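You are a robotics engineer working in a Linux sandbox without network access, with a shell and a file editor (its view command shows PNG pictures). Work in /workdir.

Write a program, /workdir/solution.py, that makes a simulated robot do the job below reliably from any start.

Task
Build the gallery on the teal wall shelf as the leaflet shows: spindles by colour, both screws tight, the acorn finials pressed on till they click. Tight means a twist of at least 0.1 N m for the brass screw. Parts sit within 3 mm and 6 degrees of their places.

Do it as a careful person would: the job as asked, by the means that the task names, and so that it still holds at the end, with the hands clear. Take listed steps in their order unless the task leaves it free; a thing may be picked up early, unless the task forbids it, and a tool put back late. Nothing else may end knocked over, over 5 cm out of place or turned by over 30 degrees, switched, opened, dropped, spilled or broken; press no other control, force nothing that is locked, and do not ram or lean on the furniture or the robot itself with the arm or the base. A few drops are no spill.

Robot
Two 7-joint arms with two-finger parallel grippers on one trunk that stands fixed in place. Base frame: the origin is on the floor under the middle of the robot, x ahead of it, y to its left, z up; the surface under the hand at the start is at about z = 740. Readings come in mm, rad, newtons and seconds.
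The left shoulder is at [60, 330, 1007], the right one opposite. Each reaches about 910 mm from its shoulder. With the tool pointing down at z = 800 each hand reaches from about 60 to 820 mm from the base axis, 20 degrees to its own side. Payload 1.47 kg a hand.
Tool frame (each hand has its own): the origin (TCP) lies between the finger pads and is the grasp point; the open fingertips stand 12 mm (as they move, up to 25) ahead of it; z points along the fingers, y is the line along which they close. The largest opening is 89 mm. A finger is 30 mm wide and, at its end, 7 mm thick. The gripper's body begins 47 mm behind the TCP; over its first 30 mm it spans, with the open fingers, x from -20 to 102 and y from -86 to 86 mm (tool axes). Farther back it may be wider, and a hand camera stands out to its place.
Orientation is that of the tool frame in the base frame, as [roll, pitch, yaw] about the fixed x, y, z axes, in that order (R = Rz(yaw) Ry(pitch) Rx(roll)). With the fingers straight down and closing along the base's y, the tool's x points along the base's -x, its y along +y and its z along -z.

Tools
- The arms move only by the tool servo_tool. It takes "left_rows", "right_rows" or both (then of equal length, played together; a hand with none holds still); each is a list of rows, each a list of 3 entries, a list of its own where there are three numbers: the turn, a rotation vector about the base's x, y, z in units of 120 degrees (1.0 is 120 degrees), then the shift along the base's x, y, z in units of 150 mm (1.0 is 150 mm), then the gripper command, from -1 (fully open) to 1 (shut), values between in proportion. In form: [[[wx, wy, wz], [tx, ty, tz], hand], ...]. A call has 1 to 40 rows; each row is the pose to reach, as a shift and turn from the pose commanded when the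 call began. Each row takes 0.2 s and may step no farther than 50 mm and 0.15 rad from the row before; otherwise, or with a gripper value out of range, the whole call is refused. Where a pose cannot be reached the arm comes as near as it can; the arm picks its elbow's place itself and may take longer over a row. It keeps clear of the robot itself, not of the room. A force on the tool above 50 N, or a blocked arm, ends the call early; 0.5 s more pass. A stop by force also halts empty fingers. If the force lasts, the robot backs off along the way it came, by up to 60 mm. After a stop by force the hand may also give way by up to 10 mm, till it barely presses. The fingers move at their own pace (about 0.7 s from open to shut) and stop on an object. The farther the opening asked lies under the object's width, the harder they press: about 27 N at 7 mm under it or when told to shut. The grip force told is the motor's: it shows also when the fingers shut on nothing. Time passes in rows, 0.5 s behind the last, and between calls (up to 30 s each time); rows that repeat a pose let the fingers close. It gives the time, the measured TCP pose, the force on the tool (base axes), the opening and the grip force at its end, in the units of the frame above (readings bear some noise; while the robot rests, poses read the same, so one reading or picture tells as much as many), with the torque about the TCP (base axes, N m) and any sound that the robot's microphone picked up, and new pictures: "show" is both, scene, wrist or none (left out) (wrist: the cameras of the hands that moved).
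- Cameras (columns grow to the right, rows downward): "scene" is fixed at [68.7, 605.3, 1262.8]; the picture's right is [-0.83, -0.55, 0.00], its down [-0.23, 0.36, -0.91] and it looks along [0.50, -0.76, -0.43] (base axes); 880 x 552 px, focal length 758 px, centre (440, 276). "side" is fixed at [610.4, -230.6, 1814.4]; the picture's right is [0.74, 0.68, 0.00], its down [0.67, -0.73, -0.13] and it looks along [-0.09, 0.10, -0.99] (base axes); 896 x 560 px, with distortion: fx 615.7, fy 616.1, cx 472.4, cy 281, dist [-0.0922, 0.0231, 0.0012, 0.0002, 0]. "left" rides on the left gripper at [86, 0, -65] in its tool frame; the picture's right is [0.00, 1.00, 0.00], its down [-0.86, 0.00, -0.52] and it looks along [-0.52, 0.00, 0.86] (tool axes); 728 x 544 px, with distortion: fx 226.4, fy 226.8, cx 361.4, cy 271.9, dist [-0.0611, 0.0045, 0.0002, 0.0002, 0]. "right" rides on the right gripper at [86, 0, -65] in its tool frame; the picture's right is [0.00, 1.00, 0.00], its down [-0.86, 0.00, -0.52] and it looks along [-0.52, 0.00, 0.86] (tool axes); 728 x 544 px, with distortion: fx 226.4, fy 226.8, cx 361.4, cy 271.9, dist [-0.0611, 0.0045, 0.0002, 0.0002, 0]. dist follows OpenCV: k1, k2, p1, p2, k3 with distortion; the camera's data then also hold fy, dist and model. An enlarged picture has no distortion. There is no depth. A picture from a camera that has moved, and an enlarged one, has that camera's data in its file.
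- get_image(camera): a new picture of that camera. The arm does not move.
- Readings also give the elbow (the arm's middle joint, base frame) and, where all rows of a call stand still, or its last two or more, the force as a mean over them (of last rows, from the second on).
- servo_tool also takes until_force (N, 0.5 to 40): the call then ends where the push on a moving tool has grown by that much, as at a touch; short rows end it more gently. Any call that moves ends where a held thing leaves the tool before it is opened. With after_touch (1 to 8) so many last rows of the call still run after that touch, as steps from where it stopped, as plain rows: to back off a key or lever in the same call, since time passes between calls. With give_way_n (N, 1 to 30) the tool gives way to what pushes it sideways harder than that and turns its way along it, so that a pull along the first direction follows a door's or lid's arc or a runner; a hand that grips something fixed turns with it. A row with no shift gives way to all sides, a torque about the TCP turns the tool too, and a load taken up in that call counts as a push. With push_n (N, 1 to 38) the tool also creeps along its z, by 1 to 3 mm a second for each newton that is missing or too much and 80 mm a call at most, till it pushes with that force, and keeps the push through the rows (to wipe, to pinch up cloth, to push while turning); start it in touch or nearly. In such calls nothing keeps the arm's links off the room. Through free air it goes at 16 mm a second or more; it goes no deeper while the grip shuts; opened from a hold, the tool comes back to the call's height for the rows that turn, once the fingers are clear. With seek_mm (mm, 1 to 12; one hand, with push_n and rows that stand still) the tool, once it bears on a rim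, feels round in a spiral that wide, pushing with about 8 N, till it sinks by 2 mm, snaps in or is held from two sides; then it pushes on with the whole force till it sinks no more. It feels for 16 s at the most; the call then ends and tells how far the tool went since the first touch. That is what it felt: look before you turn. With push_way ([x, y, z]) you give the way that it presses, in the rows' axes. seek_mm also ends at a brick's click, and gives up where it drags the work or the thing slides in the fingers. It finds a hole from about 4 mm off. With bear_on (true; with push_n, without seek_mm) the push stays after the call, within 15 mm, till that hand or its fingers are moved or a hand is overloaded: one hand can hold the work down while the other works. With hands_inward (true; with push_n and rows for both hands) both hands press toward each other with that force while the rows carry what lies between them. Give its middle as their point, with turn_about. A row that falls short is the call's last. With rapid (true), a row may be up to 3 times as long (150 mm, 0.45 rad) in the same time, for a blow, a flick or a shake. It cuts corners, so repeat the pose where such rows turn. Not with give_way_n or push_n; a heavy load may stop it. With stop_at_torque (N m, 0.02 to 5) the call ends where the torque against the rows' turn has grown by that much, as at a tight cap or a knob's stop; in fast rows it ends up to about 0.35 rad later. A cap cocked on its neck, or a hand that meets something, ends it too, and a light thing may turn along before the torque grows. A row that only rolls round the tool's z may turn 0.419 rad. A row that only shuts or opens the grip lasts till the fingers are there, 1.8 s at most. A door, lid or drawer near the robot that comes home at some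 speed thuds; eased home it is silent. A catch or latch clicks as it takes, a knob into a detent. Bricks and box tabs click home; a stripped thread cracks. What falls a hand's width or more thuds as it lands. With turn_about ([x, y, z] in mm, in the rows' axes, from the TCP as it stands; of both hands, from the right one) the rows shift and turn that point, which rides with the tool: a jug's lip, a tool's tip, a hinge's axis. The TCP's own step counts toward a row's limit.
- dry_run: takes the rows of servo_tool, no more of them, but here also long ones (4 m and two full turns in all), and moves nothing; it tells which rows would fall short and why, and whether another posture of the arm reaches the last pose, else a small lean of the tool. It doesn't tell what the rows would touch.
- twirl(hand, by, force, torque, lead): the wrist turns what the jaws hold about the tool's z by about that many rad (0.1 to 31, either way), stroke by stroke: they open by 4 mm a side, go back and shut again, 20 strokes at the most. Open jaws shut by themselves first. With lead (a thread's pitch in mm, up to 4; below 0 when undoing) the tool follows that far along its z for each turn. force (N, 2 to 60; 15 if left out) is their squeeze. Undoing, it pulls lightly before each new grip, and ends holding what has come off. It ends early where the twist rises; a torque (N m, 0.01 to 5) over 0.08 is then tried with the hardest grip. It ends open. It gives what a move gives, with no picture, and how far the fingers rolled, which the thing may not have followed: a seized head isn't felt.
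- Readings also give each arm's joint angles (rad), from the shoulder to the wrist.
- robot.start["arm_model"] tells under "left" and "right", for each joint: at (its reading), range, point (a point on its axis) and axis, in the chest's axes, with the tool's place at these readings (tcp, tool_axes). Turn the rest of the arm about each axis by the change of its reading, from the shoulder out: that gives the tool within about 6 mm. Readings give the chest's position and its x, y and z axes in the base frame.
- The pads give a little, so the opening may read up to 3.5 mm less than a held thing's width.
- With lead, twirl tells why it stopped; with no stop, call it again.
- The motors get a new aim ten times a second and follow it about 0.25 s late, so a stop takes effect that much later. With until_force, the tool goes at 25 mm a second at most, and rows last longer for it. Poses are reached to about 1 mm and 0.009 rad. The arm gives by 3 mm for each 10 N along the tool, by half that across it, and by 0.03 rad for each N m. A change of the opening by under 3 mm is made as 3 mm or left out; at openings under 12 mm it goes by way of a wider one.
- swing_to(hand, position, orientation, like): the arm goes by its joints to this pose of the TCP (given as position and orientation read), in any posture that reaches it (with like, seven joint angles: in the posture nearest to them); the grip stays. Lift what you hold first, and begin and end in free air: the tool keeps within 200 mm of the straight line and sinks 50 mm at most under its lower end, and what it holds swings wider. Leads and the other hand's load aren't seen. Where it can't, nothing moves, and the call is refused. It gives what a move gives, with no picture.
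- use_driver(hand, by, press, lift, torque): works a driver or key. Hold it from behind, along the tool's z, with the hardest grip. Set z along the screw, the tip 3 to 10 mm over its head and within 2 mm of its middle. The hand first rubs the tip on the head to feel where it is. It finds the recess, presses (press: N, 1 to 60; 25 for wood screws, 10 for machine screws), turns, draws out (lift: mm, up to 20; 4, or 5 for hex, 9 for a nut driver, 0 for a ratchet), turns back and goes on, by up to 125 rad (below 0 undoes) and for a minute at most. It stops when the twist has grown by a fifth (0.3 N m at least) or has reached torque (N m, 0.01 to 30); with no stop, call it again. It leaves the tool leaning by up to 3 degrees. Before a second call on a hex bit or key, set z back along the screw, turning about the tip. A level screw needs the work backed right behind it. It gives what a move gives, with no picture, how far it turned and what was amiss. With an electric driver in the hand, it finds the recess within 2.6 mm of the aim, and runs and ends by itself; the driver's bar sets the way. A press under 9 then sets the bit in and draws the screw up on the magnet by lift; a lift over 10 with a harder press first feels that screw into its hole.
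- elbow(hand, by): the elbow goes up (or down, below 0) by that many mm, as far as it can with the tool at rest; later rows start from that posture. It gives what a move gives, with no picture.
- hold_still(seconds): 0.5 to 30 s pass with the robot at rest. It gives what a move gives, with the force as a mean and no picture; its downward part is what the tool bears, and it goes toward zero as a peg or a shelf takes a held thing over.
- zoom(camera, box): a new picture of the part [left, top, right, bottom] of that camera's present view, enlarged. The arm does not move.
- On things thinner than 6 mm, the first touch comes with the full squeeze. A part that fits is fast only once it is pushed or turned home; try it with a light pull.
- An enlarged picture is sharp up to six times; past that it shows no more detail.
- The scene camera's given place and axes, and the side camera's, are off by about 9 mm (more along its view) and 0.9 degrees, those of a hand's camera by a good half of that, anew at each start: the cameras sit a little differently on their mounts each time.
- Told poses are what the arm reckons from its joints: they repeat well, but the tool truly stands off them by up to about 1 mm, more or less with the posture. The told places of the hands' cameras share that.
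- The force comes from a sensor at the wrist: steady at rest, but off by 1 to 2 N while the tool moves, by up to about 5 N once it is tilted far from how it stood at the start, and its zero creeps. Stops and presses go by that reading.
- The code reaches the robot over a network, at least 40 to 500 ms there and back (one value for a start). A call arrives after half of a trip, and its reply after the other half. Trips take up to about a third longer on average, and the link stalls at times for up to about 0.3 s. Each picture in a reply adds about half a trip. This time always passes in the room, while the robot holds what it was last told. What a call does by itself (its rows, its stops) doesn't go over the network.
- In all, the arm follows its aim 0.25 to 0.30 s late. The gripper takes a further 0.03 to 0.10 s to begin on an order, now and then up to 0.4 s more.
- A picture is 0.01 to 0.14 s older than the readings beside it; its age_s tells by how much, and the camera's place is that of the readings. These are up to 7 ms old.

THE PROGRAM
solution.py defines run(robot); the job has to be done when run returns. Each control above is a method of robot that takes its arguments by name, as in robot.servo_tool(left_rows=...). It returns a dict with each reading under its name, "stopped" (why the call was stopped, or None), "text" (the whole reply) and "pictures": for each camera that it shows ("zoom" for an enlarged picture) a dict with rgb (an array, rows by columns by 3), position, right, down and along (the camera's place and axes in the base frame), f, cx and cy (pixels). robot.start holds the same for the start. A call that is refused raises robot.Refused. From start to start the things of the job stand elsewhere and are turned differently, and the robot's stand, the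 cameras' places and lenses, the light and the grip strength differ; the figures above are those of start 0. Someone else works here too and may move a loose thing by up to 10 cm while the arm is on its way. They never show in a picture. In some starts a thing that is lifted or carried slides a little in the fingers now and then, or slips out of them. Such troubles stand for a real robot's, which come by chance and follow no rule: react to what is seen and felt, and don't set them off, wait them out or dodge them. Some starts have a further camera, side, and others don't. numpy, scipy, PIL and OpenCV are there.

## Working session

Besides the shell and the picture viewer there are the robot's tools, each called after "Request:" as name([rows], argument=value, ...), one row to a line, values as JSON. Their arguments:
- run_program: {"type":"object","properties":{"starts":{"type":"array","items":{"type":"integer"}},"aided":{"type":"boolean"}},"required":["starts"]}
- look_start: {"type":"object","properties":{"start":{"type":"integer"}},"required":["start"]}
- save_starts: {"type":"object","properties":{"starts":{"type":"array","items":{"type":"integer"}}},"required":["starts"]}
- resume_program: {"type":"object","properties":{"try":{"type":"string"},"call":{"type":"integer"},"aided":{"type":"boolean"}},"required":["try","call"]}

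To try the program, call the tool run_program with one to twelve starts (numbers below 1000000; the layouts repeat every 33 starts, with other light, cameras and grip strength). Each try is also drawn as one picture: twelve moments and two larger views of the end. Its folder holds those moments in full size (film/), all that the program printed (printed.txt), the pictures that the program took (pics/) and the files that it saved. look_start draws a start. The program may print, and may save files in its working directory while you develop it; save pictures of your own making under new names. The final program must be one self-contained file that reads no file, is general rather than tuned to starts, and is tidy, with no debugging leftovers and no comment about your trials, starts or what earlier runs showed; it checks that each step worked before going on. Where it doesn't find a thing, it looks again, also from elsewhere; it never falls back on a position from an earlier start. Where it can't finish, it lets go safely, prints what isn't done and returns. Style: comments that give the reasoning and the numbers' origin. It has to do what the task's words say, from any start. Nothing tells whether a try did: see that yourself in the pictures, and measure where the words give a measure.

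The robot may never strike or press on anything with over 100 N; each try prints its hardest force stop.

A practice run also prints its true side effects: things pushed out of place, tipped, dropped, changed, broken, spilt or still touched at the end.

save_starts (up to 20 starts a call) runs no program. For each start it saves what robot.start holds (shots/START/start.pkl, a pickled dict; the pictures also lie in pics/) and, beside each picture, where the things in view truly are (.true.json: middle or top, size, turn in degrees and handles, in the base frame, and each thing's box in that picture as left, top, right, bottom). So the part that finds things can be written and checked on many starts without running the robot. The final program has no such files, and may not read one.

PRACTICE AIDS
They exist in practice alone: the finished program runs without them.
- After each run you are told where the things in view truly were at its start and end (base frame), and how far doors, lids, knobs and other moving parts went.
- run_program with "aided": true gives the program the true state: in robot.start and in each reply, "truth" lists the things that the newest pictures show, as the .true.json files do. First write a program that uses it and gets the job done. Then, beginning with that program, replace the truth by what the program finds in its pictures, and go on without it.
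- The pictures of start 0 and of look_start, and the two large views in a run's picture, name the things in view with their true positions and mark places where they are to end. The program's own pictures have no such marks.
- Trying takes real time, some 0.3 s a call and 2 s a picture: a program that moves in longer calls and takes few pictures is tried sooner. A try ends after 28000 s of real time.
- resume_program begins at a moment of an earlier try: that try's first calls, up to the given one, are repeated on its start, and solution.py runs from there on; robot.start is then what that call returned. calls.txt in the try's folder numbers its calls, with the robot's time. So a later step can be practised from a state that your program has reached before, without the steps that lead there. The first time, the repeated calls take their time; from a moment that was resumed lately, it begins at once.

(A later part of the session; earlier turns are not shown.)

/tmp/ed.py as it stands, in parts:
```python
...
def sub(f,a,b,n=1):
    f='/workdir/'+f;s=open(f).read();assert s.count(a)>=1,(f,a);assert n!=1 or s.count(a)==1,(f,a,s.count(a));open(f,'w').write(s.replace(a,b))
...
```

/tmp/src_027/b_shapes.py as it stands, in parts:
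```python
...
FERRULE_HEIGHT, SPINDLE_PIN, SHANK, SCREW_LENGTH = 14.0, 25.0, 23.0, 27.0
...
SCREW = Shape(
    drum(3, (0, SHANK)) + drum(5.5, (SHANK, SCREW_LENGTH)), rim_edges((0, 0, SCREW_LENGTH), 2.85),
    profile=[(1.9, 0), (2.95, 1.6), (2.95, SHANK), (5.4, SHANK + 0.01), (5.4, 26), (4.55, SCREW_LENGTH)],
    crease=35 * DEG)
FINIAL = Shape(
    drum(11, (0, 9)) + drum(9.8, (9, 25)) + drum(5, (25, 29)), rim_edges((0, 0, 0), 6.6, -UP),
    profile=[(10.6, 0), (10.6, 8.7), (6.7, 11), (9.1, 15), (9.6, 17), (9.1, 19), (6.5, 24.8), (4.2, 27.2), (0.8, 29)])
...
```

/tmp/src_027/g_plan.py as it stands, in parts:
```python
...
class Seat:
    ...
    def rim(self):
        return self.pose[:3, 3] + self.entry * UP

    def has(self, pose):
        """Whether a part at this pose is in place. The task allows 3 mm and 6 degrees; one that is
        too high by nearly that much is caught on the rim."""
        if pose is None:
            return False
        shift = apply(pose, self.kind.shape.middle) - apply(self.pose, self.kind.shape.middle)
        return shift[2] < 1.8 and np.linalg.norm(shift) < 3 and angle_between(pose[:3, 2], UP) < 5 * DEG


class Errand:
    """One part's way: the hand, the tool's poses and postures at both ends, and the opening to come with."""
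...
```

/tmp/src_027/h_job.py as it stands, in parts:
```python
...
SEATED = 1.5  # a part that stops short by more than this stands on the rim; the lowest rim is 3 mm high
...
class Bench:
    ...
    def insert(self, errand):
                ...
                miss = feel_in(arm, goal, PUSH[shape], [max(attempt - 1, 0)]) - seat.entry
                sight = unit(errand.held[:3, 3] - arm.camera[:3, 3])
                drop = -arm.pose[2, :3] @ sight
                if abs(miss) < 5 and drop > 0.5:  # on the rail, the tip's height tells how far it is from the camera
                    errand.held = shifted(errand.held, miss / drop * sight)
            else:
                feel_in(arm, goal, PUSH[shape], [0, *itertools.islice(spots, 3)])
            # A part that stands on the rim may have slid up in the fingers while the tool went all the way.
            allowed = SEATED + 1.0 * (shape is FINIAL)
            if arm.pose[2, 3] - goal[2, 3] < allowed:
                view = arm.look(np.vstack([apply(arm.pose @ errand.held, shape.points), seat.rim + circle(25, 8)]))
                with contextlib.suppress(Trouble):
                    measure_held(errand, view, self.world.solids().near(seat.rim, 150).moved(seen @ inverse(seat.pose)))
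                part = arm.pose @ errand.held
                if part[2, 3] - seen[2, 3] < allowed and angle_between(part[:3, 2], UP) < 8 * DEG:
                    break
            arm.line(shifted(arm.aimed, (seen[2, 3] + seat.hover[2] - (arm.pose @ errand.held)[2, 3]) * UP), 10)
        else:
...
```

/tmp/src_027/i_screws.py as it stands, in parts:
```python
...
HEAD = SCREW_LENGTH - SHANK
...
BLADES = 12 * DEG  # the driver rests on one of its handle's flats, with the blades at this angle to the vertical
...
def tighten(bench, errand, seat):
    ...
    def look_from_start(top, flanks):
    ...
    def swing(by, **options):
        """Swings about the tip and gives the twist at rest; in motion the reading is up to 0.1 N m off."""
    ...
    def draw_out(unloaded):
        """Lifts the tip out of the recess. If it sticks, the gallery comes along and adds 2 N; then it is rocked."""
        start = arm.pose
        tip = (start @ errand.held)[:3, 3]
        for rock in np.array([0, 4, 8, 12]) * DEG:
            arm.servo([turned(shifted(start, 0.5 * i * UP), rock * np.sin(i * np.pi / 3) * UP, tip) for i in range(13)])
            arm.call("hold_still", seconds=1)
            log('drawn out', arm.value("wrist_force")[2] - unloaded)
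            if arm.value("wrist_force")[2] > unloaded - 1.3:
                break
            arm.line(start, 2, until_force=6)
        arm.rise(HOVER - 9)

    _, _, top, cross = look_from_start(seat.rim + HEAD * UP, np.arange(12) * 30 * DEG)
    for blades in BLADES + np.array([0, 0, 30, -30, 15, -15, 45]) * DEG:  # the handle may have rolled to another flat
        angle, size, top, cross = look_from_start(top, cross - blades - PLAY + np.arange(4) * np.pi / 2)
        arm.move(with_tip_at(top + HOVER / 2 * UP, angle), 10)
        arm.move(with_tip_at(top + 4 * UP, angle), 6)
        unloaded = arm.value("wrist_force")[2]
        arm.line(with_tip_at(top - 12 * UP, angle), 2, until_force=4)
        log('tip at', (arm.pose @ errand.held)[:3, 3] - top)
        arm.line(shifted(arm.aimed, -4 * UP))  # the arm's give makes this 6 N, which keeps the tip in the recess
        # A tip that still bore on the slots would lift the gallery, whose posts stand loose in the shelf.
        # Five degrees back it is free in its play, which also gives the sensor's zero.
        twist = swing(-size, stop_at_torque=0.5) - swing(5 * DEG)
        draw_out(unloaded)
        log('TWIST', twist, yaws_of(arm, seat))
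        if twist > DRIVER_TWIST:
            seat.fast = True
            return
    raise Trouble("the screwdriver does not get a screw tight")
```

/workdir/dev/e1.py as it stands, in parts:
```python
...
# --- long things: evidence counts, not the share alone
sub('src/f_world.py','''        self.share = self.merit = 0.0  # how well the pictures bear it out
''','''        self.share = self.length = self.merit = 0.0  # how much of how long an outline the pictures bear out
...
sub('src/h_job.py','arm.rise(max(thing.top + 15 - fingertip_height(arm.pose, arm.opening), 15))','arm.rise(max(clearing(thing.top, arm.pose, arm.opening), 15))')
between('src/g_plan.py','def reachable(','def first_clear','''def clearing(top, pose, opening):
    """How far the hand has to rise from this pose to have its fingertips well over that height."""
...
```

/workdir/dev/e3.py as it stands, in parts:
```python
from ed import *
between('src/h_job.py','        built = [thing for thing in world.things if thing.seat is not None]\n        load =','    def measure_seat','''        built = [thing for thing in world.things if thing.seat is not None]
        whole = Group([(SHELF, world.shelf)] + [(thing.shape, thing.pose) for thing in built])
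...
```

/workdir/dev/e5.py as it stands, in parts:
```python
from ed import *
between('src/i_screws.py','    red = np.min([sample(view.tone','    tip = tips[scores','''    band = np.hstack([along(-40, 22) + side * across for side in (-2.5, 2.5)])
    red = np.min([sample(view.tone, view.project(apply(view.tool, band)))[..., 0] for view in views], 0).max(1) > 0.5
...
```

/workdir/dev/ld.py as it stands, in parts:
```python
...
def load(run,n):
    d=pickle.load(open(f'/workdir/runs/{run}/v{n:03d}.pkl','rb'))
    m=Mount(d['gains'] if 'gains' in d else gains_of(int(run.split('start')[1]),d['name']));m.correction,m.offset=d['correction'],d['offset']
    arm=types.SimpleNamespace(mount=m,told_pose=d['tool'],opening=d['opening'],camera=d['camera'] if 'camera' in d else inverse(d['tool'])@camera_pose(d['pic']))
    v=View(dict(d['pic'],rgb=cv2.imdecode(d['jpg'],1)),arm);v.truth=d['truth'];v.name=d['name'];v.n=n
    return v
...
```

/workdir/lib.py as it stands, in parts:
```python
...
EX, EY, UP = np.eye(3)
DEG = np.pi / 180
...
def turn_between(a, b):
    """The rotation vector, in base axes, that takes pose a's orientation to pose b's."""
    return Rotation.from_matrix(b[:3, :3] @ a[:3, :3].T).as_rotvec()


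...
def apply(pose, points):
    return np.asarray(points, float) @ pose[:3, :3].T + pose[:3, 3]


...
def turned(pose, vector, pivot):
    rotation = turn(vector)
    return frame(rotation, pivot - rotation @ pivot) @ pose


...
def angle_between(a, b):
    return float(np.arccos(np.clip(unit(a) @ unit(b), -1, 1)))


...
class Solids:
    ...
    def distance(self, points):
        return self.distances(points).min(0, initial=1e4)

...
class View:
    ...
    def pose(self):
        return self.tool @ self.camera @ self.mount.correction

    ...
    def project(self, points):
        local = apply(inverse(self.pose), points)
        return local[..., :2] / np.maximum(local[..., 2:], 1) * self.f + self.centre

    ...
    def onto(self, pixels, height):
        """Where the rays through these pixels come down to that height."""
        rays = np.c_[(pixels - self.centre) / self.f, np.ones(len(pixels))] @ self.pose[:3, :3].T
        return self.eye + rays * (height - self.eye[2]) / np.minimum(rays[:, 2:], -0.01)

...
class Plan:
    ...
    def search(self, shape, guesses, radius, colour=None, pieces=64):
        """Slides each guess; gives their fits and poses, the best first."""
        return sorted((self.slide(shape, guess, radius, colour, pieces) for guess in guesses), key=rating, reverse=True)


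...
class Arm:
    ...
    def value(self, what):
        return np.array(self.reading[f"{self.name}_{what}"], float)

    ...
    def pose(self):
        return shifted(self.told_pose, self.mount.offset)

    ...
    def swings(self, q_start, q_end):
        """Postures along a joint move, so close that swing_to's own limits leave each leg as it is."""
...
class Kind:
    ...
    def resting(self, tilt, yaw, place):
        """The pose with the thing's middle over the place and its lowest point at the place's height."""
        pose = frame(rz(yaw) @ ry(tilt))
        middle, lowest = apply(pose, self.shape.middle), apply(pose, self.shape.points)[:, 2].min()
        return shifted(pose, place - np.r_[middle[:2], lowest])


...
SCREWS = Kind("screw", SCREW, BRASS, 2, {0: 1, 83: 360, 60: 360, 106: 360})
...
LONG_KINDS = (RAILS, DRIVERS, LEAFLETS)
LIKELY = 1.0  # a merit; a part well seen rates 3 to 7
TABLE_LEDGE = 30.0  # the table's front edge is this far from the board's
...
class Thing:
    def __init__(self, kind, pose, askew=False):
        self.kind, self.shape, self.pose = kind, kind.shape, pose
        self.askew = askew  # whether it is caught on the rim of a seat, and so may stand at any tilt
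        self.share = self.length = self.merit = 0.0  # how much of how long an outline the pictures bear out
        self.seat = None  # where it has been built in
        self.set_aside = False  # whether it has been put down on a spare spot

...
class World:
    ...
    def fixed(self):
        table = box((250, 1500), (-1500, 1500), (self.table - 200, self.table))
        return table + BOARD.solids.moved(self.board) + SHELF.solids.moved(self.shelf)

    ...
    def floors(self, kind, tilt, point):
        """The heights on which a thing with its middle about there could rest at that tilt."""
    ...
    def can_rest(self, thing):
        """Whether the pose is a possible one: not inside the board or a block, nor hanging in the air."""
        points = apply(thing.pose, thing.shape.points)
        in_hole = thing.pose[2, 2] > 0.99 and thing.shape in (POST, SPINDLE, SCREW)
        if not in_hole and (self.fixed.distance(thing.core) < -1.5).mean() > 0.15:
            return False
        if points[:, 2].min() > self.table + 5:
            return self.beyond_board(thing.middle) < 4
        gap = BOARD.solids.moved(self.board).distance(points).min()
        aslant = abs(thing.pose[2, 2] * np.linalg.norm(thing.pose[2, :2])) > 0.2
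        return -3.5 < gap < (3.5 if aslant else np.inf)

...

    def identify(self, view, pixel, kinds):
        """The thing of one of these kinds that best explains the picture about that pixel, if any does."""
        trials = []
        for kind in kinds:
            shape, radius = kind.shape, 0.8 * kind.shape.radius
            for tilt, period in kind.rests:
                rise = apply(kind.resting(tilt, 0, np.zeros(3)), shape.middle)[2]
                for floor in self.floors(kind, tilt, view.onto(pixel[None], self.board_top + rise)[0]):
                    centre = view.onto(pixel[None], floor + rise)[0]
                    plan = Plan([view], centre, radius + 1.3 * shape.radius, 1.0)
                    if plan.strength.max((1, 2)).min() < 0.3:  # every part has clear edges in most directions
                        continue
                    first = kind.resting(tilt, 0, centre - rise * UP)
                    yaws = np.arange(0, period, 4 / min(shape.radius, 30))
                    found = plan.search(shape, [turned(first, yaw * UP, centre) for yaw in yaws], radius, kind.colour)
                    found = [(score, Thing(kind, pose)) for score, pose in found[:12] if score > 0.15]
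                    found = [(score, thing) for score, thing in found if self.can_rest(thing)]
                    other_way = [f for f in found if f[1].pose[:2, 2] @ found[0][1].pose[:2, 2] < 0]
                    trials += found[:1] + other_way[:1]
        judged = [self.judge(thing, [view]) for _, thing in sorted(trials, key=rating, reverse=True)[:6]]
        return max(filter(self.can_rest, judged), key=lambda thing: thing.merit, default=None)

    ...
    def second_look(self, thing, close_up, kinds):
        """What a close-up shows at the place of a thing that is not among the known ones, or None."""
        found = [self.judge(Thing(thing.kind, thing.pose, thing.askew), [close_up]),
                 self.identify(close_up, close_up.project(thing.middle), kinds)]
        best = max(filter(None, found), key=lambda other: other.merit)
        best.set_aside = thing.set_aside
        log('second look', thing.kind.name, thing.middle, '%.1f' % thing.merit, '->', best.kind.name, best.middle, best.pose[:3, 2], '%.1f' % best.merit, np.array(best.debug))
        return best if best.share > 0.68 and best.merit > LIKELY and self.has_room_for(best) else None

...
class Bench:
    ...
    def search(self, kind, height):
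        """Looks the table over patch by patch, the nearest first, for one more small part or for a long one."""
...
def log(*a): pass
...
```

```bash
cd /workdir; cat > dev/t_twist.py <<'EOF'
import re,sys,glob
for run in sorted(glob.glob('/workdir/runs/02[67]_start*')):
    L=open(run+'/log.txt').read().split('\n')
    out=[]
    for i,l in enumerate(L):
        if 'tip at' in l:
            seq=L[i:i+12]
            mv=[s for s in seq if ' servo_tool ' in s][:3]
            tw=[s for s in seq if '] twist ' in s][:2]
            if len(mv)<3 or len(tw)<2: continue
            yaw=[float(re.search(r'yaw (-?\d+)',s).group(1)) for s in mv]
            T0=float(re.search(r' T \[([^\]]*)\]',mv[0]).group(1).split()[2])
            T1,T2=[float(re.search(r'twist \[([^\]]*)\]',s).group(1).split()[2]) for s in tw]
            tip=float(re.search(r'tip at \[([^\]]*)\]',l).group(1).split()[2])
            size=(yaw[0]-yaw[2]+180)%360-180
            out.append('tip %4.1f sz %2.0f raw %.2f corr %.2f%s'%(tip,size+5,T1-T2,T1-T2-(T2-T0)*5/size,' S' if 'torque' in mv[1].split('q [')[-1] else ''))
    print(run[-11:],' | '.join(out))
EOF
python3 dev/t_twist.py
```

```text
026_start34 tip -2.8 sz 40 raw 0.19 corr 0.19 | tip -2.8 sz 40 raw 0.23 corr 0.24
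026_start35 tip -2.4 sz 40 raw 0.30 corr 0.30 | tip -2.0 sz 40 raw 0.32 corr 0.33
026_start36 tip -1.6 sz 40 raw 0.21 corr 0.23 | tip -2.4 sz 41 raw 0.20 corr 0.21
026_start37 tip -3.0 sz 40 raw 0.27 corr 0.27 | tip -2.4 sz 40 raw 0.27 corr 0.27
026_start38 tip -2.2 sz 40 raw -0.01 corr -0.01 | tip -2.4 sz 40 raw 0.15 corr 0.17 | tip -2.1 sz 40 raw 0.01 corr 0.01 | tip -2.2 sz 40 raw 0.11 corr 0.12 | tip -3.2 sz 40 raw 0.28 corr 0.28 | tip -2.1 sz 40 raw 0.24 corr 0.24
026_start39 tip -2.6 sz 40 raw 0.27 corr 0.26 | tip -2.4 sz 40 raw 0.23 corr 0.26
026_start40 tip -3.1 sz 40 raw 0.26 corr 0.26 | tip -3.1 sz 40 raw 0.22 corr 0.22
026_start41 tip -1.6 sz 39 raw 0.25 corr 0.27 | tip -1.8 sz 40 raw 0.28 corr 0.28
026_start42 
026_start43 tip -2.4 sz 40 raw 0.39 corr 0.40 | tip -1.6 sz 40 raw 0.29 corr 0.27
026_start46 tip -1.8 sz 40 raw 0.23 corr 0.23 | tip -2.1 sz 40 raw 0.25 corr 0.25
026_start51 tip -2.9 sz 40 raw 0.01 corr 0.04 | tip -2.5 sz 40 raw 0.14 corr 0.13 | tip -2.6 sz 40 raw 0.24 corr 0.24 | tip -1.2 sz 41 raw -0.03 corr -0.01 | tip -1.5 sz 40 raw -0.03 corr -0.00 | tip -2.5 sz 40 raw 0.02 corr 0.03 | tip -1.6 sz 40 raw 0.01 corr 0.02 | tip -2.3 sz 40 raw -0.02 corr 0.00 | tip -1.8 sz 40 raw -0.01 corr 0.00 | tip -1.8 sz 41 raw -0.07 corr -0.06 | tip -1.7 sz 40 raw -0.10 corr -0.09 | tip -2.9 sz 40 raw -0.01 corr 0.01 | tip -2.5 sz 40 raw -0.05 corr -0.06 | tip -2.9 sz 40 raw 0.00 corr 0.02 | tip -2.0 sz 40 raw -0.03 corr -0.02 | tip -0.1 sz 40 raw -0.04 corr -0.02 | tip -2.3 sz 40 raw -0.04 corr -0.05 | tip -3.0 sz 40 raw -0.01 corr 0.00 | tip -1.6 sz 40 raw 0.03 corr 0.05 | tip -2.8 sz 41 raw 0.13 corr 0.13 | tip -3.2 sz 41 raw 0.22 corr 0.23
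027_start20 tip -1.7 sz 41 raw 0.31 corr 0.28 | tip -2.1 sz 40 raw 0.17 corr 0.16
027_start21 
027_start22 tip -2.2 sz 40 raw 0.33 corr 0.33 | tip -1.9 sz 40 raw 0.17 corr 0.17
027_start23 tip -2.0 sz 40 raw 0.17 corr 0.16 | tip -2.5 sz 40 raw 0.31 corr 0.33
027_start24 
027_start25 tip -2.7 sz 40 raw 0.01 corr 0.01 | tip -2.8 sz 40 raw -0.02 corr -0.02 | tip -2.8 sz 40 raw 0.17 corr 0.17 | tip -2.7 sz 39 raw 0.27 corr 0.27
027_start26 
027_start27 
027_start28 tip -2.0 sz 40 raw 0.18 corr 0.15 | tip -3.0 sz 40 raw 0.24 corr 0.26
027_start29 tip -1.8 sz 40 raw 0.18 corr 0.17 | tip -1.7 sz 40 raw 0.24 corr 0.24
027_start30 tip -2.3 sz 40 raw 0.29 corr 0.27 | tip -1.5 sz 41 raw 0.25 corr 0.23
027_start31 tip -0.1 sz 41 raw 0.34 corr 0.31 | tip -1.1 sz 37 raw 0.07 corr 0.07 S | tip -0.5 sz 40 raw 0.03 corr 0.04 | tip  1.3 sz 40 raw 0.13 corr 0.06 | tip  1.3 sz 22 raw 0.04 corr 0.00 S | tip -1.3 sz 31 raw 0.08 corr 0.06 S | tip -3.2 sz  6 raw 0.08 corr -0.02 S | tip -0.1 sz 40 raw 0.02 corr 0.03 | tip -0.1 sz 16 raw 0.04 corr -0.01 S | tip -1.3 sz 40 raw 0.09 corr 0.06 | tip -0.3 sz 40 raw 0.05 corr -0.03 | tip  1.1 sz 28 raw 0.08 corr 0.01 S | tip  1.3 sz 39 raw 0.14 corr 0.08 S | tip  1.1 sz 15 raw 0.09 corr 0.01 S | tip -0.8 sz 40 raw -0.02 corr -0.07 | tip  1.4 sz 26 raw 0.10 corr 0.02 S | tip  1.7 sz 27 raw 0.03 corr -0.06 S | tip -0.6 sz 40 raw 0.03 corr -0.02 | tip  0.5 sz 26 raw 0.12 corr 0.07 S | tip -1.0 sz 40 raw 0.08 corr 0.07 | tip  0.7 sz 33 raw 0.09 corr 0.04 S | tip -0.9 sz 41 raw 0.31 corr 0.32
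```

```bash
cd /workdir/dev; python3 - <<'EOF'
from ed import *
sub('src/i_screws.py','''        for rock in np.array([0, 4, 8, 12]) * DEG:''','''        for rock in np.array([0, 4, 7, 9]) * DEG:''')
sub('src/i_screws.py','''    _, _, top, cross = look_from_start(seat.rim + HEAD * UP, np.arange(12) * 30 * DEG)
    for blades in BLADES + np.array([0, 0, 30, -30, 15, -15, 45]) * DEG:  # the handle may have rolled to another flat
''','''    top = seat.rim + HEAD * UP
    for blades in BLADES + np.array([0, 0, 0, 0, 30, -30, 15, -15]) * DEG:  # the handle may have rolled to another flat
        _, _, top, cross = look_from_start(top, np.arange(12) * 30 * DEG)
''')
sub('src/i_screws.py','''        unloaded = arm.value("wrist_force")[2]
''','''        start, unloaded, zero = arm.aimed, arm.value("wrist_force")[2], arm.value("ft_torque")[2]
''')
sub('src/i_screws.py','''        # Five degrees back it is free in its play, which also gives the sensor's zero.
        twist = swing(-size, stop_at_torque=0.5) - swing(5 * DEG)
''','''        # Five degrees back it is free in its play. That also gives the sensor's zero, which drifts as the hand swings.
        loaded, free = swing(-size, stop_at_torque=0.5), swing(5 * DEG)
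        twist = loaded - free - (free - zero) / max(np.linalg.norm(turn_between(start, arm.aimed)) / (5 * DEG), 1)
''')
sub('src/h_job.py','''            allowed = SEATED + 1.0 * (shape is FINIAL)
''','''            # A screw that is halfway in drops once it is let go; drawn up again, it may jam and lift the rail.
            allowed = {FINIAL: SEATED + 1, SCREW: seat.entry / 2}.get(shape, SEATED)
''')
sub('src/g_plan.py','''        """Whether a part at this pose is in place. The task allows 3 mm and 6 degrees; one that is
        too high by nearly that much is caught on the rim."""
        if pose is None:
            return False
        shift = apply(pose, self.kind.shape.middle) - apply(self.pose, self.kind.shape.middle)
        return shift[2] < 1.8 and np.linalg.norm(shift) < 3 and angle_between(pose[:3, 2], UP) < 5 * DEG
''','''        """Whether a part at this pose is in place. The task allows 3 mm and 6 degrees; one that is
        too high by nearly that much is caught on the rim. A loose screw sinks the rest as it is turned."""
        if pose is None:
            return False
        shift = apply(pose, self.kind.shape.middle) - apply(self.pose, self.kind.shape.middle)
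        if self.kind is SCREWS and self.entry < SHANK:
            shift[2] /= 3
        return shift[2] < 1.8 and np.linalg.norm(shift) < 3 and angle_between(pose[:3, 2], UP) < 5 * DEG
''')
EOF
cat t_v.py cpw.py ld.py; grep -n "SHANK\|THREAD_START" ../src/b_shapes.py | head; python3 t_v.py 3 0.6 027_start21:105,109,113 027_start27:105 027_start28:111,119
```

```text
from ld import *
from mont import mont
import sys,re
ims=[];lab=[]
for a in sys.argv[3:]:
    run,calls=a.split(':');txt=open(f'/workdir/runs/{run}/log.txt').read()
    for c in calls.split(','):
        n=int(re.search(r'\[ *%s +[0-9.]+\] view (\d+)'%c,txt).group(1));ims.append(load(run,n).rgb);lab.append(f'{c} v{n}')
mont(ims,int(sys.argv[1]),'/workdir/pics/m.png',float(sys.argv[2]),lab)
from mkworld import *
import __main__
def bench_at(run,call):
    d=pickle.load(open(f'/workdir/runs/{run}/cp{call:04d}.pkl','rb'));i=int(run.split('start')[1])
    import os
    arms=arms_of(i if os.path.exists(f'/workdir/shots/{i}') else 0)
    for a,v in zip(arms,d['arms']):
        a.mount=Mount(v[2]);a.mount.correction,a.mount.offset=v[:2];a.aim,a.grip,a.lens,a.camera,a.shoulder=v[3:]
    w=World(d['shelf']);w.board=d['board'];steps=leaflet_steps(w.shelf);seats=[s for st in steps for s in st]
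    for n,p,m,sa,si in d['things']:
        t=Thing(KINDS[n],p);t.merit,t.set_aside=m,sa;w.things.append(t)
        if si is not None: t.seat=seats[si];t.seat.thing=t
    for s,x in zip(seats,d['extra']): s.fast,s.pose,s.entry,s.checked=x
    return w,arms,steps
import pickle,glob,types,cv2,numpy as np
import lib
from lib import *
np.set_printoptions(precision=2,suppress=True,linewidth=200)
@functools.lru_cache(None)
def gains_of(i,name): return white_balance(pickle.load(open(f'/workdir/shots/{i}/start.pkl','rb'))['pictures'][name]['rgb'])
def load(run,n):
    d=pickle.load(open(f'/workdir/runs/{run}/v{n:03d}.pkl','rb'))
    m=Mount(d['gains'] if 'gains' in d else gains_of(int(run.split('start')[1]),d['name']));m.correction,m.offset=d['correction'],d['offset']
    arm=types.SimpleNamespace(mount=m,told_pose=d['tool'],opening=d['opening'],camera=d['camera'] if 'camera' in d else inverse(d['tool'])@camera_pose(d['pic']))
    v=View(dict(d['pic'],rgb=cv2.imdecode(d['jpg'],1)),arm);v.truth=d['truth'];v.name=d['name'];v.n=n
    return v
def draw(v,items,im=None):
    im=v.rgb.copy() if im is None else im
    for it in items:
        shape,pose=it[:2];col=it[2] if len(it)>2 else (255,0,0)
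        P,T,_=v.outline(shape,pose)
        for a,b in zip(v.project(P-T*.3),v.project(P+T*.3)): cv2.line(im,tuple((a*16).astype(int).tolist()),tuple((b*16).astype(int).tolist()),col,1,cv2.LINE_AA,4)
    return im
def shelf_of(run): return pickle.load(open(f'/workdir/runs/{run}/shelf.pkl','rb'))
SV=[7,8,9,10,17,18,19,20]
def mosaic(views,shelf,z,xr=(-260,300),yr=(-540,540),step=0.6):
    X,Y=np.meshgrid(np.arange(xr[1],xr[0],-step),np.arange(yr[1],yr[0],-step),indexing='ij')
    G=apply(shelf,np.stack([X,Y,0*X+z],-1));best=np.full(X.shape,1e9);out=np.zeros(X.shape+(3,),np.uint8)
    for v in views:
        d=np.linalg.norm((G-v.eye)[...,:2],axis=-1);px=v.project(G);d[~v.shows(G)|(px[...,1]>470)]+=1e9
        m=d<best;out[m]=sample(v.rgb,px)[m];best=np.minimum(best,d)
    return out
def gridded(im,xr,yr,step,every=50):
    im=im.copy()
    for x in range(-1000,1000,every):
        r=int((xr[1]-x)/step)
        if 0<=r<im.shape[0]: im[r,::3]=(255,0,255);cv2.putText(im,str(x),(2,r-2),0,.4,(255,0,255))
        c=int((yr[1]-x)/step)
        if 0<=c<im.shape[1]: im[::3,c]=(255,0,255);cv2.putText(im,str(x),(c+2,12),0,.4,(255,0,255))
    return im
206:FERRULE_HEIGHT, SPINDLE_PIN, SHANK, SCREW_LENGTH = 14.0, 25.0, 23.0, 27.0
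207:THREAD_START = 1.5  # how far a loose screw's tip sinks into its post
236:    drum(3, (0, SHANK)) + drum(5.5, (SHANK, SCREW_LENGTH)), rim_edges((0, 0, SCREW_LENGTH), 2.85),
237:    profile=[(1.9, 0), (2.95, 1.6), (2.95, SHANK), (5.4, SHANK + 0.01), (5.4, 26), (4.55, SCREW_LENGTH)],
```

```bash
cd /workdir; cat src/c_vision.py
```

```text
# ---------------------------------------------------------------------------------------------
# Vision: pictures, and fitting a shape's edges to them
# ---------------------------------------------------------------------------------------------

TABLE_GUESS = 740.0  # the height given for the work surface, used until the shelf is touched


def camera_pose(picture):
    axes = np.stack([picture["right"], picture["down"], picture["along"]], 1)
    return frame(Rotation.from_matrix(axes).as_matrix(), picture["position"])


def to_lab(rgb):
    return cv2.cvtColor(rgb.astype(np.float32) / 255, cv2.COLOR_RGB2Lab)


def log_tone(rgb):
    """Logarithms of red over green, blue over green, and green. Shade leaves the first two as they are."""
    logs = np.log(rgb.astype(np.float32) + 4)
    return np.stack([logs[..., 0] - logs[..., 1], logs[..., 2] - logs[..., 1], logs[..., 1]], -1)


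def white_balance(rgb):
    """Gains that make this picture grey on the whole, as the room, the table and the hand are."""
    red, blue, _ = np.median(log_tone(rgb), (0, 1))
    gains = np.exp([-red, 0, -blue])
    return gains / gains.min()


def likeness(tone, colour):
    """How well tones fit a colour, from 0 to 1.

    A colour is a middle tone and its spread. For metal those of its glint follow, which counts half.
    """
    fits = [np.exp(-(((tone - middle) / spread) ** 2).sum(-1))
            for middle, spread in np.float32(colour).reshape(-1, 2, 3)]
    return functools.reduce(lambda body, glint: np.maximum(body, glint / 2), fits)


def sample(image, pixels):
    pixels = pixels.astype(np.float32)
    return cv2.remap(image, pixels[..., 0], pixels[..., 1], cv2.INTER_LINEAR, borderMode=cv2.BORDER_REPLICATE)


class View:
    """An enlarged (so undistorted) picture of a hand camera, with the hand as it stood."""

    def __init__(self, picture, arm):
        self.rgb, self.f = np.minimum(picture["rgb"] * arm.mount.gains, 255).astype(np.uint8), picture["f"]
        self.centre = np.array([picture["cx"], picture["cy"]]) - 0.5
        self.size = np.array(self.rgb.shape[1::-1])
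        self.mount = arm.mount
        self.told_tool, self.camera = arm.told_pose, arm.camera
        self.opening = arm.opening
        self.lab = cv2.GaussianBlur(to_lab(self.rgb), (0, 0), 0.8)

    def tone(self):
        """The picture's log tones, the third being by how much a small patch outshines what is around it."""
        tone = log_tone(cv2.GaussianBlur(self.rgb, (0, 0), 1.0))
        side = int(45 * self.f / max(self.eye[2] - TABLE_GUESS, 60))  # 45 mm is wider than any small part
        tone[..., 2] = np.minimum(cv2.morphologyEx(tone[..., 2].copy(), cv2.MORPH_TOPHAT, np.ones((side, side))), 0.4)
        return tone

    @property
    def pose(self):
        return self.tool @ self.camera @ self.mount.correction

    @property
    def tool(self):
        return shifted(self.told_tool, self.mount.offset)

    @property
    def eye(self):
        return self.pose[:3, 3]

    @property
    def hand(self):
        plates, links = finger_solids(self.opening)
        return (plates.grown(0.4) + links.grown(1) + PALM).moved(self.tool)

    def project(self, points):
        local = apply(inverse(self.pose), points)
        return local[..., :2] / np.maximum(local[..., 2:], 1) * self.f + self.centre

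    def shows(self, points, border=4):
        pixels = self.project(points)
        return ((pixels > border) & (pixels < self.size - 1 - border)).all(-1)

    def onto(self, pixels, height):
        """Where the rays through these pixels come down to that height."""
        rays = np.c_[(pixels - self.centre) / self.f, np.ones(len(pixels))] @ self.pose[:3, :3].T
        return self.eye + rays * (height - self.eye[2]) / np.minimum(rays[:, 2:], -0.01)

    def scale(self, point):
        """Pixels to a millimetre at that point."""
        return self.f / max((point - self.eye) @ self.pose[:3, 2], 1)

    def outline(self, shape, pose, others=Solids()):
        """The shape's edges that this picture shows: points and tangents in the base frame, and their rows."""
        seen = shape.edges_seen_from(apply(inverse(pose), self.eye))
        seen = seen[self.shows(apply(pose, seen[:, :3]))]
        points = apply(pose, seen[:, :3])
        keep = ~(self.hand + others).hide(points + unit(self.eye - points), self.eye)
        return points[keep], seen[keep, 3:6] @ pose[:3, :3].T, seen[keep]

    def match(self, points, tangents, reach):
        """Looks across each piece of edge, `reach` mm to each side, for the picture's edge.

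        Gives for each piece how its image moves across the edge as the point moves (px per mm), how
        far off the picture's edge lies (px), its contrast and the piece's length (px).
        """
        pixels = self.project(points)
        along = self.project(points + tangents / 2) - self.project(points - tangents / 2)
        length, along = np.linalg.norm(along, axis=1), unit(along)
        across = along @ [[0, 1], [-1, 0]]
        slope = np.stack([((self.project(points + 0.01 * e) - pixels) * across).sum(1) * 100 for e in np.eye(3)], 1)
        span = max(2.0, reach * self.scale(points.mean(0)))
        steps = np.arange(-np.ceil(span) - 1.5, np.ceil(span) + 1.6, 0.5)
        line = pixels[:, None] + steps[:, None] * across[:, None]
        colours = sum(sample(self.lab, line + k * along[:, None]) for k in (-2, -1, 0, 1, 2)) / 5
        # Colour counts for more than lightness, which shadows and highlights change as well.
        contrast = np.linalg.norm((colours[:, 4:] - colours[:, :-4]) * (1, 1.5, 1.5), axis=2)
        steps, rows = steps[2:-2], np.arange(len(points))
        before, here, after = contrast[:, :-2], contrast[:, 1:-1], contrast[:, 2:]
        merit = np.sqrt(here) * ((here >= before) & (here > after)) * np.exp(-(steps[1:-1] / span) ** 2)
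        best = merit.argmax(1)
        before, here, after = before[rows, best], here[rows, best], after[rows, best]
        offset = steps[1:-1][best] + 0.25 * (before - after) / np.minimum(before - 2 * here + after, -1e-6)
        found = merit[rows, best] > 0
        return slope, np.where(found, offset, span), np.where(found, here, 0), length


EDGE_CONTRAST = 2.5  # Lab units over two pixels; grain and wood figure stay under it
BLUR = 0.85  # px
MODEL_ERROR = 0.25  # how far a piece of edge may lie off its model, however sharp the picture


def edge_weights(contrast, length):
    return np.clip(contrast / EDGE_CONTRAST - 0.7, 0, 1) * np.minimum(length / 4, 1)


def robust_step(jacobian, offsets, weights, tolerance, prior):
    """One Gauss-Newton step in units of the prior's spread; edges beyond the tolerance fade out."""
    step = np.zeros(len(prior))
    for _ in range(5):
        w = weights / (1 + ((offsets - jacobian @ step) / tolerance) ** 2) ** 2
        step = np.linalg.solve(jacobian.T @ (jacobian * w[:, None]) + np.eye(len(prior)),
                               jacobian.T @ (w * offsets) - prior)
    return step


def fit(shape, guess, views, spread, reach=2.0, axes=np.eye(3), others=Solids(), pivot=None):
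    """The pose near the guess at which the shape's edges meet the pictures' edges.

    `spread` says how far the guess may be off: three shifts and three turns along `axes`.
    """
    spread, state, pose = np.array(spread, float), np.zeros(6), guess
    pivot = apply(guess, shape.middle) if pivot is None else pivot
    for span in reach * np.array([1, 0.7, 0.5, 0.35, 0.25, 0.2]):
        rows = []
        for view in views:
            points, tangents, _ = view.outline(shape, pose, others)
            if len(points) > 5:
                slope, offsets, contrast, length = view.match(points, tangents, span)
                lever = np.cross(points - pivot - axes @ (state * spread)[:3], slope)
                tolerance = np.full(len(points), max(0.8, 0.5 * span * view.scale(pivot)))
                weights = edge_weights(contrast, length) / (1 + (MODEL_ERROR * view.scale(pivot)) ** 2)
                rows.append((np.hstack([slope @ axes, lever @ axes]) * spread, offsets, weights, tolerance))
        if not rows:
            break
        state += robust_step(*map(np.concatenate, zip(*rows)), state)
        change = state * spread
        pose = shifted(turned(guess, axes @ change[3:], pivot), axes @ change[:3])
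    return pose


def agreement(shape, pose, views, others=Solids(), tolerance=0.27):
    """The share of the shape's edges that the pictures bear out, and those edges' length in mm.

    An edge may lie off by the tolerance and by the blur of the lens. One between two faces of the
    same colour counts if it shows, but is not missed if it doesn't.
    """
    good = total = 0.0
    for view in views:
        points, tangents, seen = view.outline(shape, pose, others)
        if len(points) > 5:
            scale = view.scale(points.mean(0))
            limit = tolerance * scale + BLUR
            _, offsets, contrast, length = view.match(points, tangents, 1.8 * limit / scale)
            credit = (np.abs(offsets) < limit) * np.clip(contrast / EDGE_CONTRAST - 0.8, 0, 1)
            good += (length * credit).sum() / scale
            total += (length * np.maximum(credit, shape.stand_out(seen, apply(inverse(pose), view.eye)))).sum() / scale
    return good / max(total, 1e-6), total


def best_fit(shape, guesses, view, spread, others=Solids(), tolerance=0.27, **options):
    """Fits from each guess and gives the best share and pose. Each guess comes with a handicap on its share."""
    best = -np.inf, 0.0, None
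    for handicap, guess in sorted(guesses, key=rating):
        if best[0] > 0.99 - handicap:
            break
        pose = fit(shape, guess, [view], spread, others=others, **options)
        share = min(agreement(part, pose, [view], others, tolerance)[0] for part in (shape, *TELLTALES.get(shape, ())))
        best = max(best, (share - handicap, share, pose), key=rating)
    return best[1:]


class Plan:
    """Pictures laid flat on a level plane, where moving a thing only shifts its outline.

    One picture shows a whole thing as its camera sees it. Several agree only about what lies in the plane.
    """

    def __init__(self, views, centre, half, step, skip=Solids()):
        self.views, self.centre, self.step = views, np.array(centre, float), step
        self.eye = views[0].eye if len(views) == 1 else self.centre + 1e5 * UP
        self.count = int(half / step)
        ticks = np.arange(-self.count, self.count + 1) * step
        self.grid = self.centre + np.stack(np.meshgrid(ticks, ticks, [0.0], indexing="ij"), -1)[:, :, 0]
        wanted = skip.distance(self.grid.reshape(-1, 3)).reshape(self.grid.shape[:2]) > 0
        self.shown = [view.shows(self.grid) & wanted for view in views]
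        self.likenesses = {}

    def flat(self, view, image):
        blur = 0.4 * self.step * view.scale(self.centre)
        return sample(cv2.GaussianBlur(image, (0, 0), blur) if blur > 1 else image, view.project(self.grid))

    def strength(self):
        """For eight directions: how clear an edge of that direction is at or next to each cell, 0 to 1."""
        best = np.zeros((8,) + self.grid.shape[:2], np.float32)
        for view, shown in zip(self.views, self.shown):
            lab = self.flat(view, view.lab) * np.float32([1, 1.5, 1.5])
            dx, dy = cv2.Sobel(lab, -1, 0, 1) / 4, cv2.Sobel(lab, -1, 1, 0) / 4
            xx, xy, yy = (dx * dx).sum(2), (dx * dy).sum(2), (dy * dy).sum(2)
            angle = np.float32(np.arange(8) * np.pi / 8)[:, None, None]
            power = np.sqrt(np.maximum(xx * np.cos(angle) ** 2 + xy * np.sin(2 * angle) + yy * np.sin(angle) ** 2, 0))
            best = np.maximum(best, (power - 1.5 * np.roll(power, 4, 0) - 1) * shown)
        return np.stack([cv2.dilate(clear / (clear + 5), np.ones((2, 2))) for clear in best])

    def likeness(self, colour):
        if colour not in self.likenesses:
            self.likenesses[colour] = np.max([likeness(self.flat(view, view.tone), colour) * shown
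                                              for view, shown in zip(self.views, self.shown)], 0)
        return self.likenesses[colour]

    def cells(self, points):
        rays = points - self.eye
        flat = self.eye + rays * (self.centre[2] - self.eye[2]) / np.minimum(rays[:, 2:], -1)
        return (flat - self.centre)[:, :2] / self.step + self.count

    def in_plane(self, points):
        return np.abs(points[:, 2] - self.centre[2]) < (np.inf if len(self.views) == 1 else 16)

    def gather(self, maps, cells, r):
        """The mean of the maps at their cells, for each shift of all the cells by up to r."""
        total = np.zeros((2 * r + 1, 2 * r + 1), np.float32)
        inside = (np.abs(np.round(cells) - self.count) <= self.count - r).all(1).tolist()
        for values, (i, j) in itertools.compress(zip(maps, np.round(cells).astype(int).tolist()), inside):
            total += values[i - r:i + r + 1, j - r:j + r + 1]
        return total / max(len(cells), 1)

    def slide(self, shape, pose, radius, colour=None, pieces=64):
        """Slides the shape by up to `radius` to where its edges and colour fit best; gives the fit and the pose."""
        seen = shape.edges_seen_from(apply(inverse(pose), self.eye))
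        seen = seen[self.in_plane(apply(pose, seen[:, :3]))]
        points, tangents = apply(pose, seen[:, :3]), seen[:, 3:6] @ pose[:3, :3].T
        ways = self.cells(points + tangents / 2) - self.cells(points - tangents / 2)
        lengths = np.cumsum(np.linalg.norm(ways, axis=1))
        chosen = np.searchsorted(lengths, (np.arange(pieces) + 0.5) / pieces * lengths[-1])
        directions = np.round(np.arctan2(ways[chosen, 1], ways[chosen, 0]) / (np.pi / 8) + 4).astype(int) % 8
        r = int(radius / self.step)
        total = self.gather([self.strength[k] for k in directions], self.cells(points[chosen]) + 0.5, r)
        if colour is not None:
            core = apply(pose, shape.core)
            core = core[self.in_plane(core)]
            total *= 0.2 + 0.8 * self.gather(itertools.repeat(self.likeness(colour)), self.cells(core), r)
        i, j = np.unravel_index(total.argmax(), total.shape)
        gain = self.step * (self.eye[2] - points[:, 2].mean()) / (self.eye[2] - self.centre[2])
        return float(total[i, j]), shifted(pose, gain * np.array([i - r, j - r, 0]))

    def search(self, shape, guesses, radius, colour=None, pieces=64):
        """Slides each guess; gives their fits and poses, the best first."""
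        return sorted((self.slide(shape, guess, radius, colour, pieces) for guess in guesses), key=rating, reverse=True)


def blobs(mask):
    """The connected patches of a mask as arrays of cell indices, the largest first."""
    _, labels, stats, _ = cv2.connectedComponentsWithStats(mask.astype(np.uint8))
    found = []
    for k in 1 + np.argsort(-stats[1:, 4]):
        left, top, width, height, _ = stats[k]
        found.append(np.argwhere(labels[top:top + height, left:left + width] == k) + (top, left))
    return found
```

View /workdir/pics/m.png

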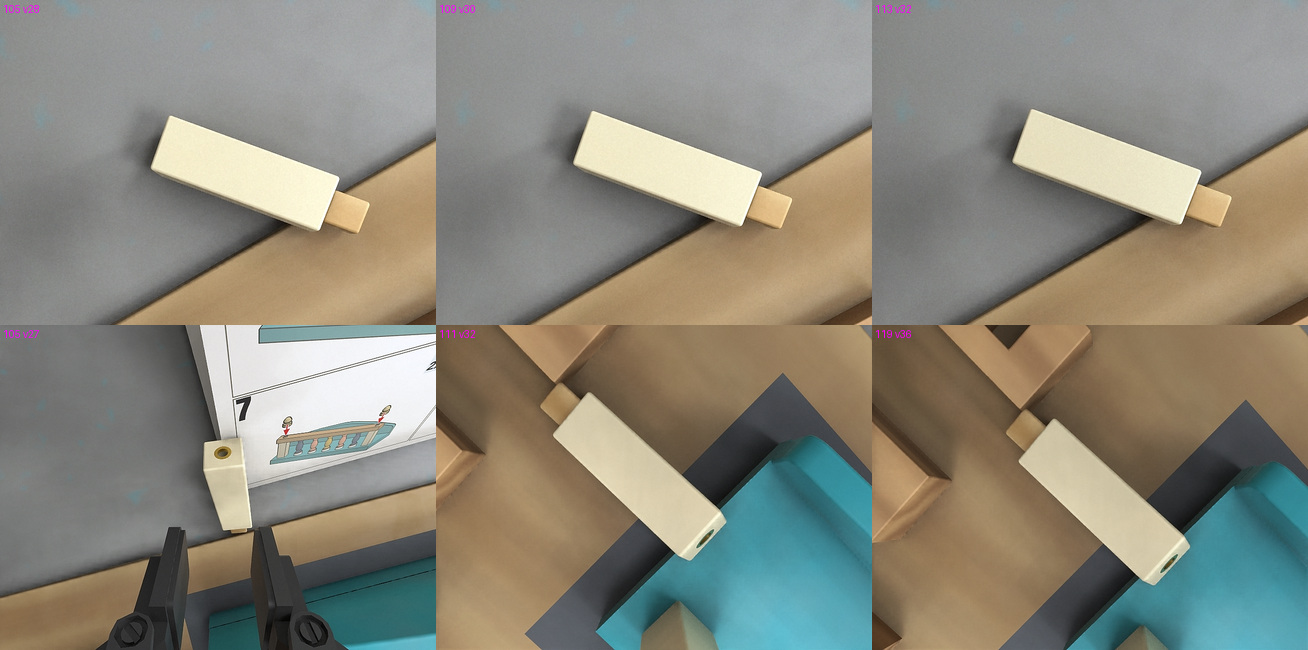

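```bash
cd /workdir; python3 - <<'EOF'
import json,glob,pickle,numpy as np
for i in range(33):
    try: fs=glob.glob(f'shots/{i}/pics/*.true.json')+glob.glob(f'shots/{i}/*.true.json')
    except: continue
    seen={}
    for f in fs:
        d=json.load(open(f))
        d=d if isinstance(d,list) else d.get('things',d)
        for t in d:
            seen[(t.get('name'),tuple(t.get('middle') or t.get('top')))]=t
    if i==21: print(list(seen.values())[:3])
    print(i,[ (k[0][:8],k[1][2]) for k in seen if 'post' in k[0] or 'spindle' in k[0] and k[1][2]<775 or 'rail' in k[0]])
EOF
```

```text
Traceback (most recent call last):
  File "<stdin>", line 10, in <module>
TypeError: 'NoneType' object is not iterable
```

```bash
cd /workdir/dev; python3 - <<'EOF'
from ed import *
sub('src/f_world.py','''LIKELY = 1.0  #''','''ANY_TILT = [(tilt * DEG, 2 * np.pi) for tilt in range(10, 171, 10)]
LIKELY = 1.0  #''')
sub('src/f_world.py','''        self.askew = askew  # whether it is caught on the rim of a seat, and so may stand at any tilt
''','''        self.askew = askew  # whether it leans on something or is caught on a rim, and so may stand at any tilt
''')
sub('src/f_world.py','''        if points[:, 2].min() > self.table + 5:
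''','''        if thing.askew:
            return abs(self.fixed.distance(points).min()) < 3.5
        if points[:, 2].min() > self.table + 5:
''')
sub('src/f_world.py','''    def identify(self, view, pixel, kinds):''','''    def identify(self, view, pixel, kinds, askew=False):''')
sub('src/f_world.py','''            for tilt, period in kind.rests:
                rise = apply(kind.resting(tilt, 0, np.zeros(3)), shape.middle)[2]
                for floor in self.floors(kind, tilt, view.onto(pixel[None], self.board_top + rise)[0]):
''','''            for tilt, period in ANY_TILT if askew else kind.rests:
                rise = apply(kind.resting(tilt, 0, np.zeros(3)), shape.middle)[2]
                point = view.onto(pixel[None], self.board_top + rise)[0]
                for floor in self.floors(kind, np.pi / 2 if askew else tilt, point):
''')
sub('src/f_world.py','''Thing(kind, pose)) for score, pose in found[:12]''','''Thing(kind, pose, askew)) for score, pose in found[:12]''')
sub('src/f_world.py','''        best.set_aside = thing.set_aside
''','''        kinds = list(filter(self.lacks, kinds))
        if best.share < 0.93 and best.merit > LIKELY / 3 and kinds:
            # With its tilt free a shape fits more by chance, so it has to fit clearly better.
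            leaning = self.identify(close_up, close_up.project(best.middle), kinds, askew=True)
            log('leaning?', best.kind.name, '%.2f %.1f' % (best.share, best.merit), leaning and (leaning.kind.name, leaning.middle, leaning.pose[:3, 2], '%.2f %.1f' % (leaning.share, leaning.merit)))
            if leaning is not None and leaning.sure and leaning.share > (best.share + 1) / 2:
                best = leaning
        best.set_aside = thing.set_aside
''')
EOF
cd ..; python3 build.py dev/hooks.py dev/main.py; cat dev/lib.py | head -20; cat dev/mkworld.py; W=190 dev/lg.sh 027_start21 100 116 | cut -c1-190;  W=190 dev/lg.sh 027_start27 95 112 | cut -c1-190; W=190 dev/lg.sh 027_start28 105 125 | cut -c1-190; ls runs/027_start21/cp* runs/027_start27/cp* runs/027_start28/cp* | head -40
```

```text
import sys,time
sys.path.insert(0,'/workdir/dev')
from ld import *
KINDS={k.name:k for k in SMALL_KINDS+LONG_KINDS}
def world_of(run):
    import os
    f=f'/workdir/runs/{run}/world.pkl'
    if not os.path.exists(f):
        vs=[load(run,n) for n in SV];S=shelf_of(run);w=World(S);w.find_board(vs)
        for k in LONG_KINDS: w.find_long(k,vs,*((apply(S,(330,0,0)),200) if k is LEAFLETS else (apply(S,(0,0,0)),400)))
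        w.find_small(vs)
        pickle.dump((w.shelf,w.board,[(t.kind.name,t.pose,t.merit) for t in w.things]),open(f,'wb'))
    S,B,T=pickle.load(open(f,'rb'));w=World(S);w.board=B
    for n,p,m in T:
        t=Thing(KINDS[n],p);t.merit=m;w.things.append(t)
    return w
def arms_of(i):
    r=types.SimpleNamespace(start=pickle.load(open(f'/workdir/shots/{i}/start.pkl','rb')))
    return [Arm(r,n) for n in('left','right')]
def yt(p): return 'yaw %4.0f tilt %4.0f'%(azimuth(np.cross(p[:3,1],-UP))/DEG,np.arctan2(p[2,0],-p[2,2])/DEG)
105 second look post [736.93 375.39 750.62] 1.2 -> post [736.77 375.2 750.64] [-0.76 -0.65 0. ] 0.2 [0.57 219.13 0.59]
107 second look post [736.93 375.37 750.62] 1.2 -> post [736.47 374.92 750.65] [-0.76 -0.65 0. ] 0.3 [0.57 218.1 0.58]
109 second look post [732.47 371.66 750.62] 1.1 -> post [732.6 371.59 750.65] [0.76 0.65 -0. ] 0.5 [0.59 212.17 0.68]
111 second look post [721.88 360.1 782.21] 0.1 -> post [721.87 360.15 782.21] [0. -0. 1.] 0.1 [0.3 162.84 0.64]
113 second look post [732.61 373.15 750.61] 0.1 -> post [733.28 372.17 750.63] [-0.76 -0.65 0. ] 1.5 [0.67 214.96 0.8 ]
113 TROUBLE the post is not where it was 
113 CHECKPOINT 113 1 cpu 48
96 held 0.82 [0.01 0.02 -0.01] [-0.08 0. 0.05]
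96 INSERTED post [0.22 -0.17 -0.13] [-3.4 1.6 8.4] 0
100 seat [1. 183.29] [0.02 -0.05 -0.21] [0.3 0.28 0.61]
100 SEATED? post 1.00 [0.37 0.15 0.36] [-0.06 0.19 0.08]
100 CHECKPOINT 100 1 cpu 51
105 TROUBLE no post is found that can be gripped 
105 CHECKPOINT 105 1 cpu 55
108 TROUBLE no post is found that can be gripped 
108 CHECKPOINT 108 1 cpu 59
111 TROUBLE no post is found that can be gripped 
111 CHECKPOINT 111 1 cpu 63
106 seat [0.93 186.7 ] [-0.33 0.21 -0.29] [0.87 0.28 0.77]
106 SEATED? post 1.00 [0.45 -0.27 0.36] [-0.01 0.2 -0.15]
106 CHECKPOINT 106 1 cpu 51
111 second look post [693.44 205.49 759.74] 2.1 -> post [693.55 205.53 759.77] [-0.07 1. 0. ] 1.4 [0.67 183.94 0.72]
113 second look post [691.88 205.42 759.73] 2.1 -> post [692.03 205.24 759.74] [-0.03 1. 0. ] 1.3 [0.65 182.5 0.72]
115 second look post [693.53 205.5 759.73] 2.1 -> post [693.76 205.43 759.76] [-0.07 1. 0. ] 1.5 [0.67 183.94 0.72]
117 second look post [692.53 220.38 759.73] 1.6 -> post [692.02 205.37 759.73] [-0.03 1. 0. ] 1.3 [0.65 182.51 0.71]
119 second look post [692.53 220.37 759.73] 1.6 -> post [692.03 205.26 759.73] [-0.03 1. 0. ] 1.3 [0.66 184.02 0.72]
119 TROUBLE the post is not where it was 
119 CHECKPOINT 119 1 cpu 56
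124 second look post [692.03 205.3 759.71] 2.5 -> post [692.05 205.25 759.72] [-0.03 1. 0. ] 1.6 [0.67 183.86 0.8 ]
runs/027_start21/cp0074.pkl
runs/027_start21/cp0098.pkl
runs/027_start21/cp0113.pkl
runs/027_start21/cp0137.pkl
runs/027_start21/cp0191.pkl
runs/027_start21/cp0452.pkl
runs/027_start21/cp0775.pkl
runs/027_start21/cp0794.pkl
runs/027_start21/cp0814.pkl
runs/027_start21/cp0827.pkl
runs/027_start21/cp0876.pkl
runs/027_start21/cp1035.pkl
runs/027_start27/cp0074.pkl
runs/027_start27/cp0100.pkl
runs/027_start27/cp0105.pkl
runs/027_start27/cp0108.pkl
runs/027_start27/cp0111.pkl
runs/027_start27/cp0114.pkl
runs/027_start27/cp0117.pkl
runs/027_start27/cp0120.pkl
runs/027_start27/cp0123.pkl
runs/027_start27/cp0126.pkl
runs/027_start27/cp0129.pkl
runs/027_start27/cp0132.pkl
runs/027_start28/cp0074.pkl
runs/027_start28/cp0106.pkl
runs/027_start28/cp0119.pkl
runs/027_start28/cp0209.pkl
runs/027_start28/cp0244.pkl
runs/027_start28/cp0278.pkl
runs/027_start28/cp0312.pkl
runs/027_start28/cp0342.pkl
runs/027_start28/cp0378.pkl
runs/027_start28/cp0406.pkl
runs/027_start28/cp0433.pkl
runs/027_start28/cp0460.pkl
runs/027_start28/cp0487.pkl
runs/027_start28/cp0514.pkl
runs/027_start28/cp0527.pkl
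runs/027_start28/cp0552.pklcat: dev/lib.py: No such file or directory
```

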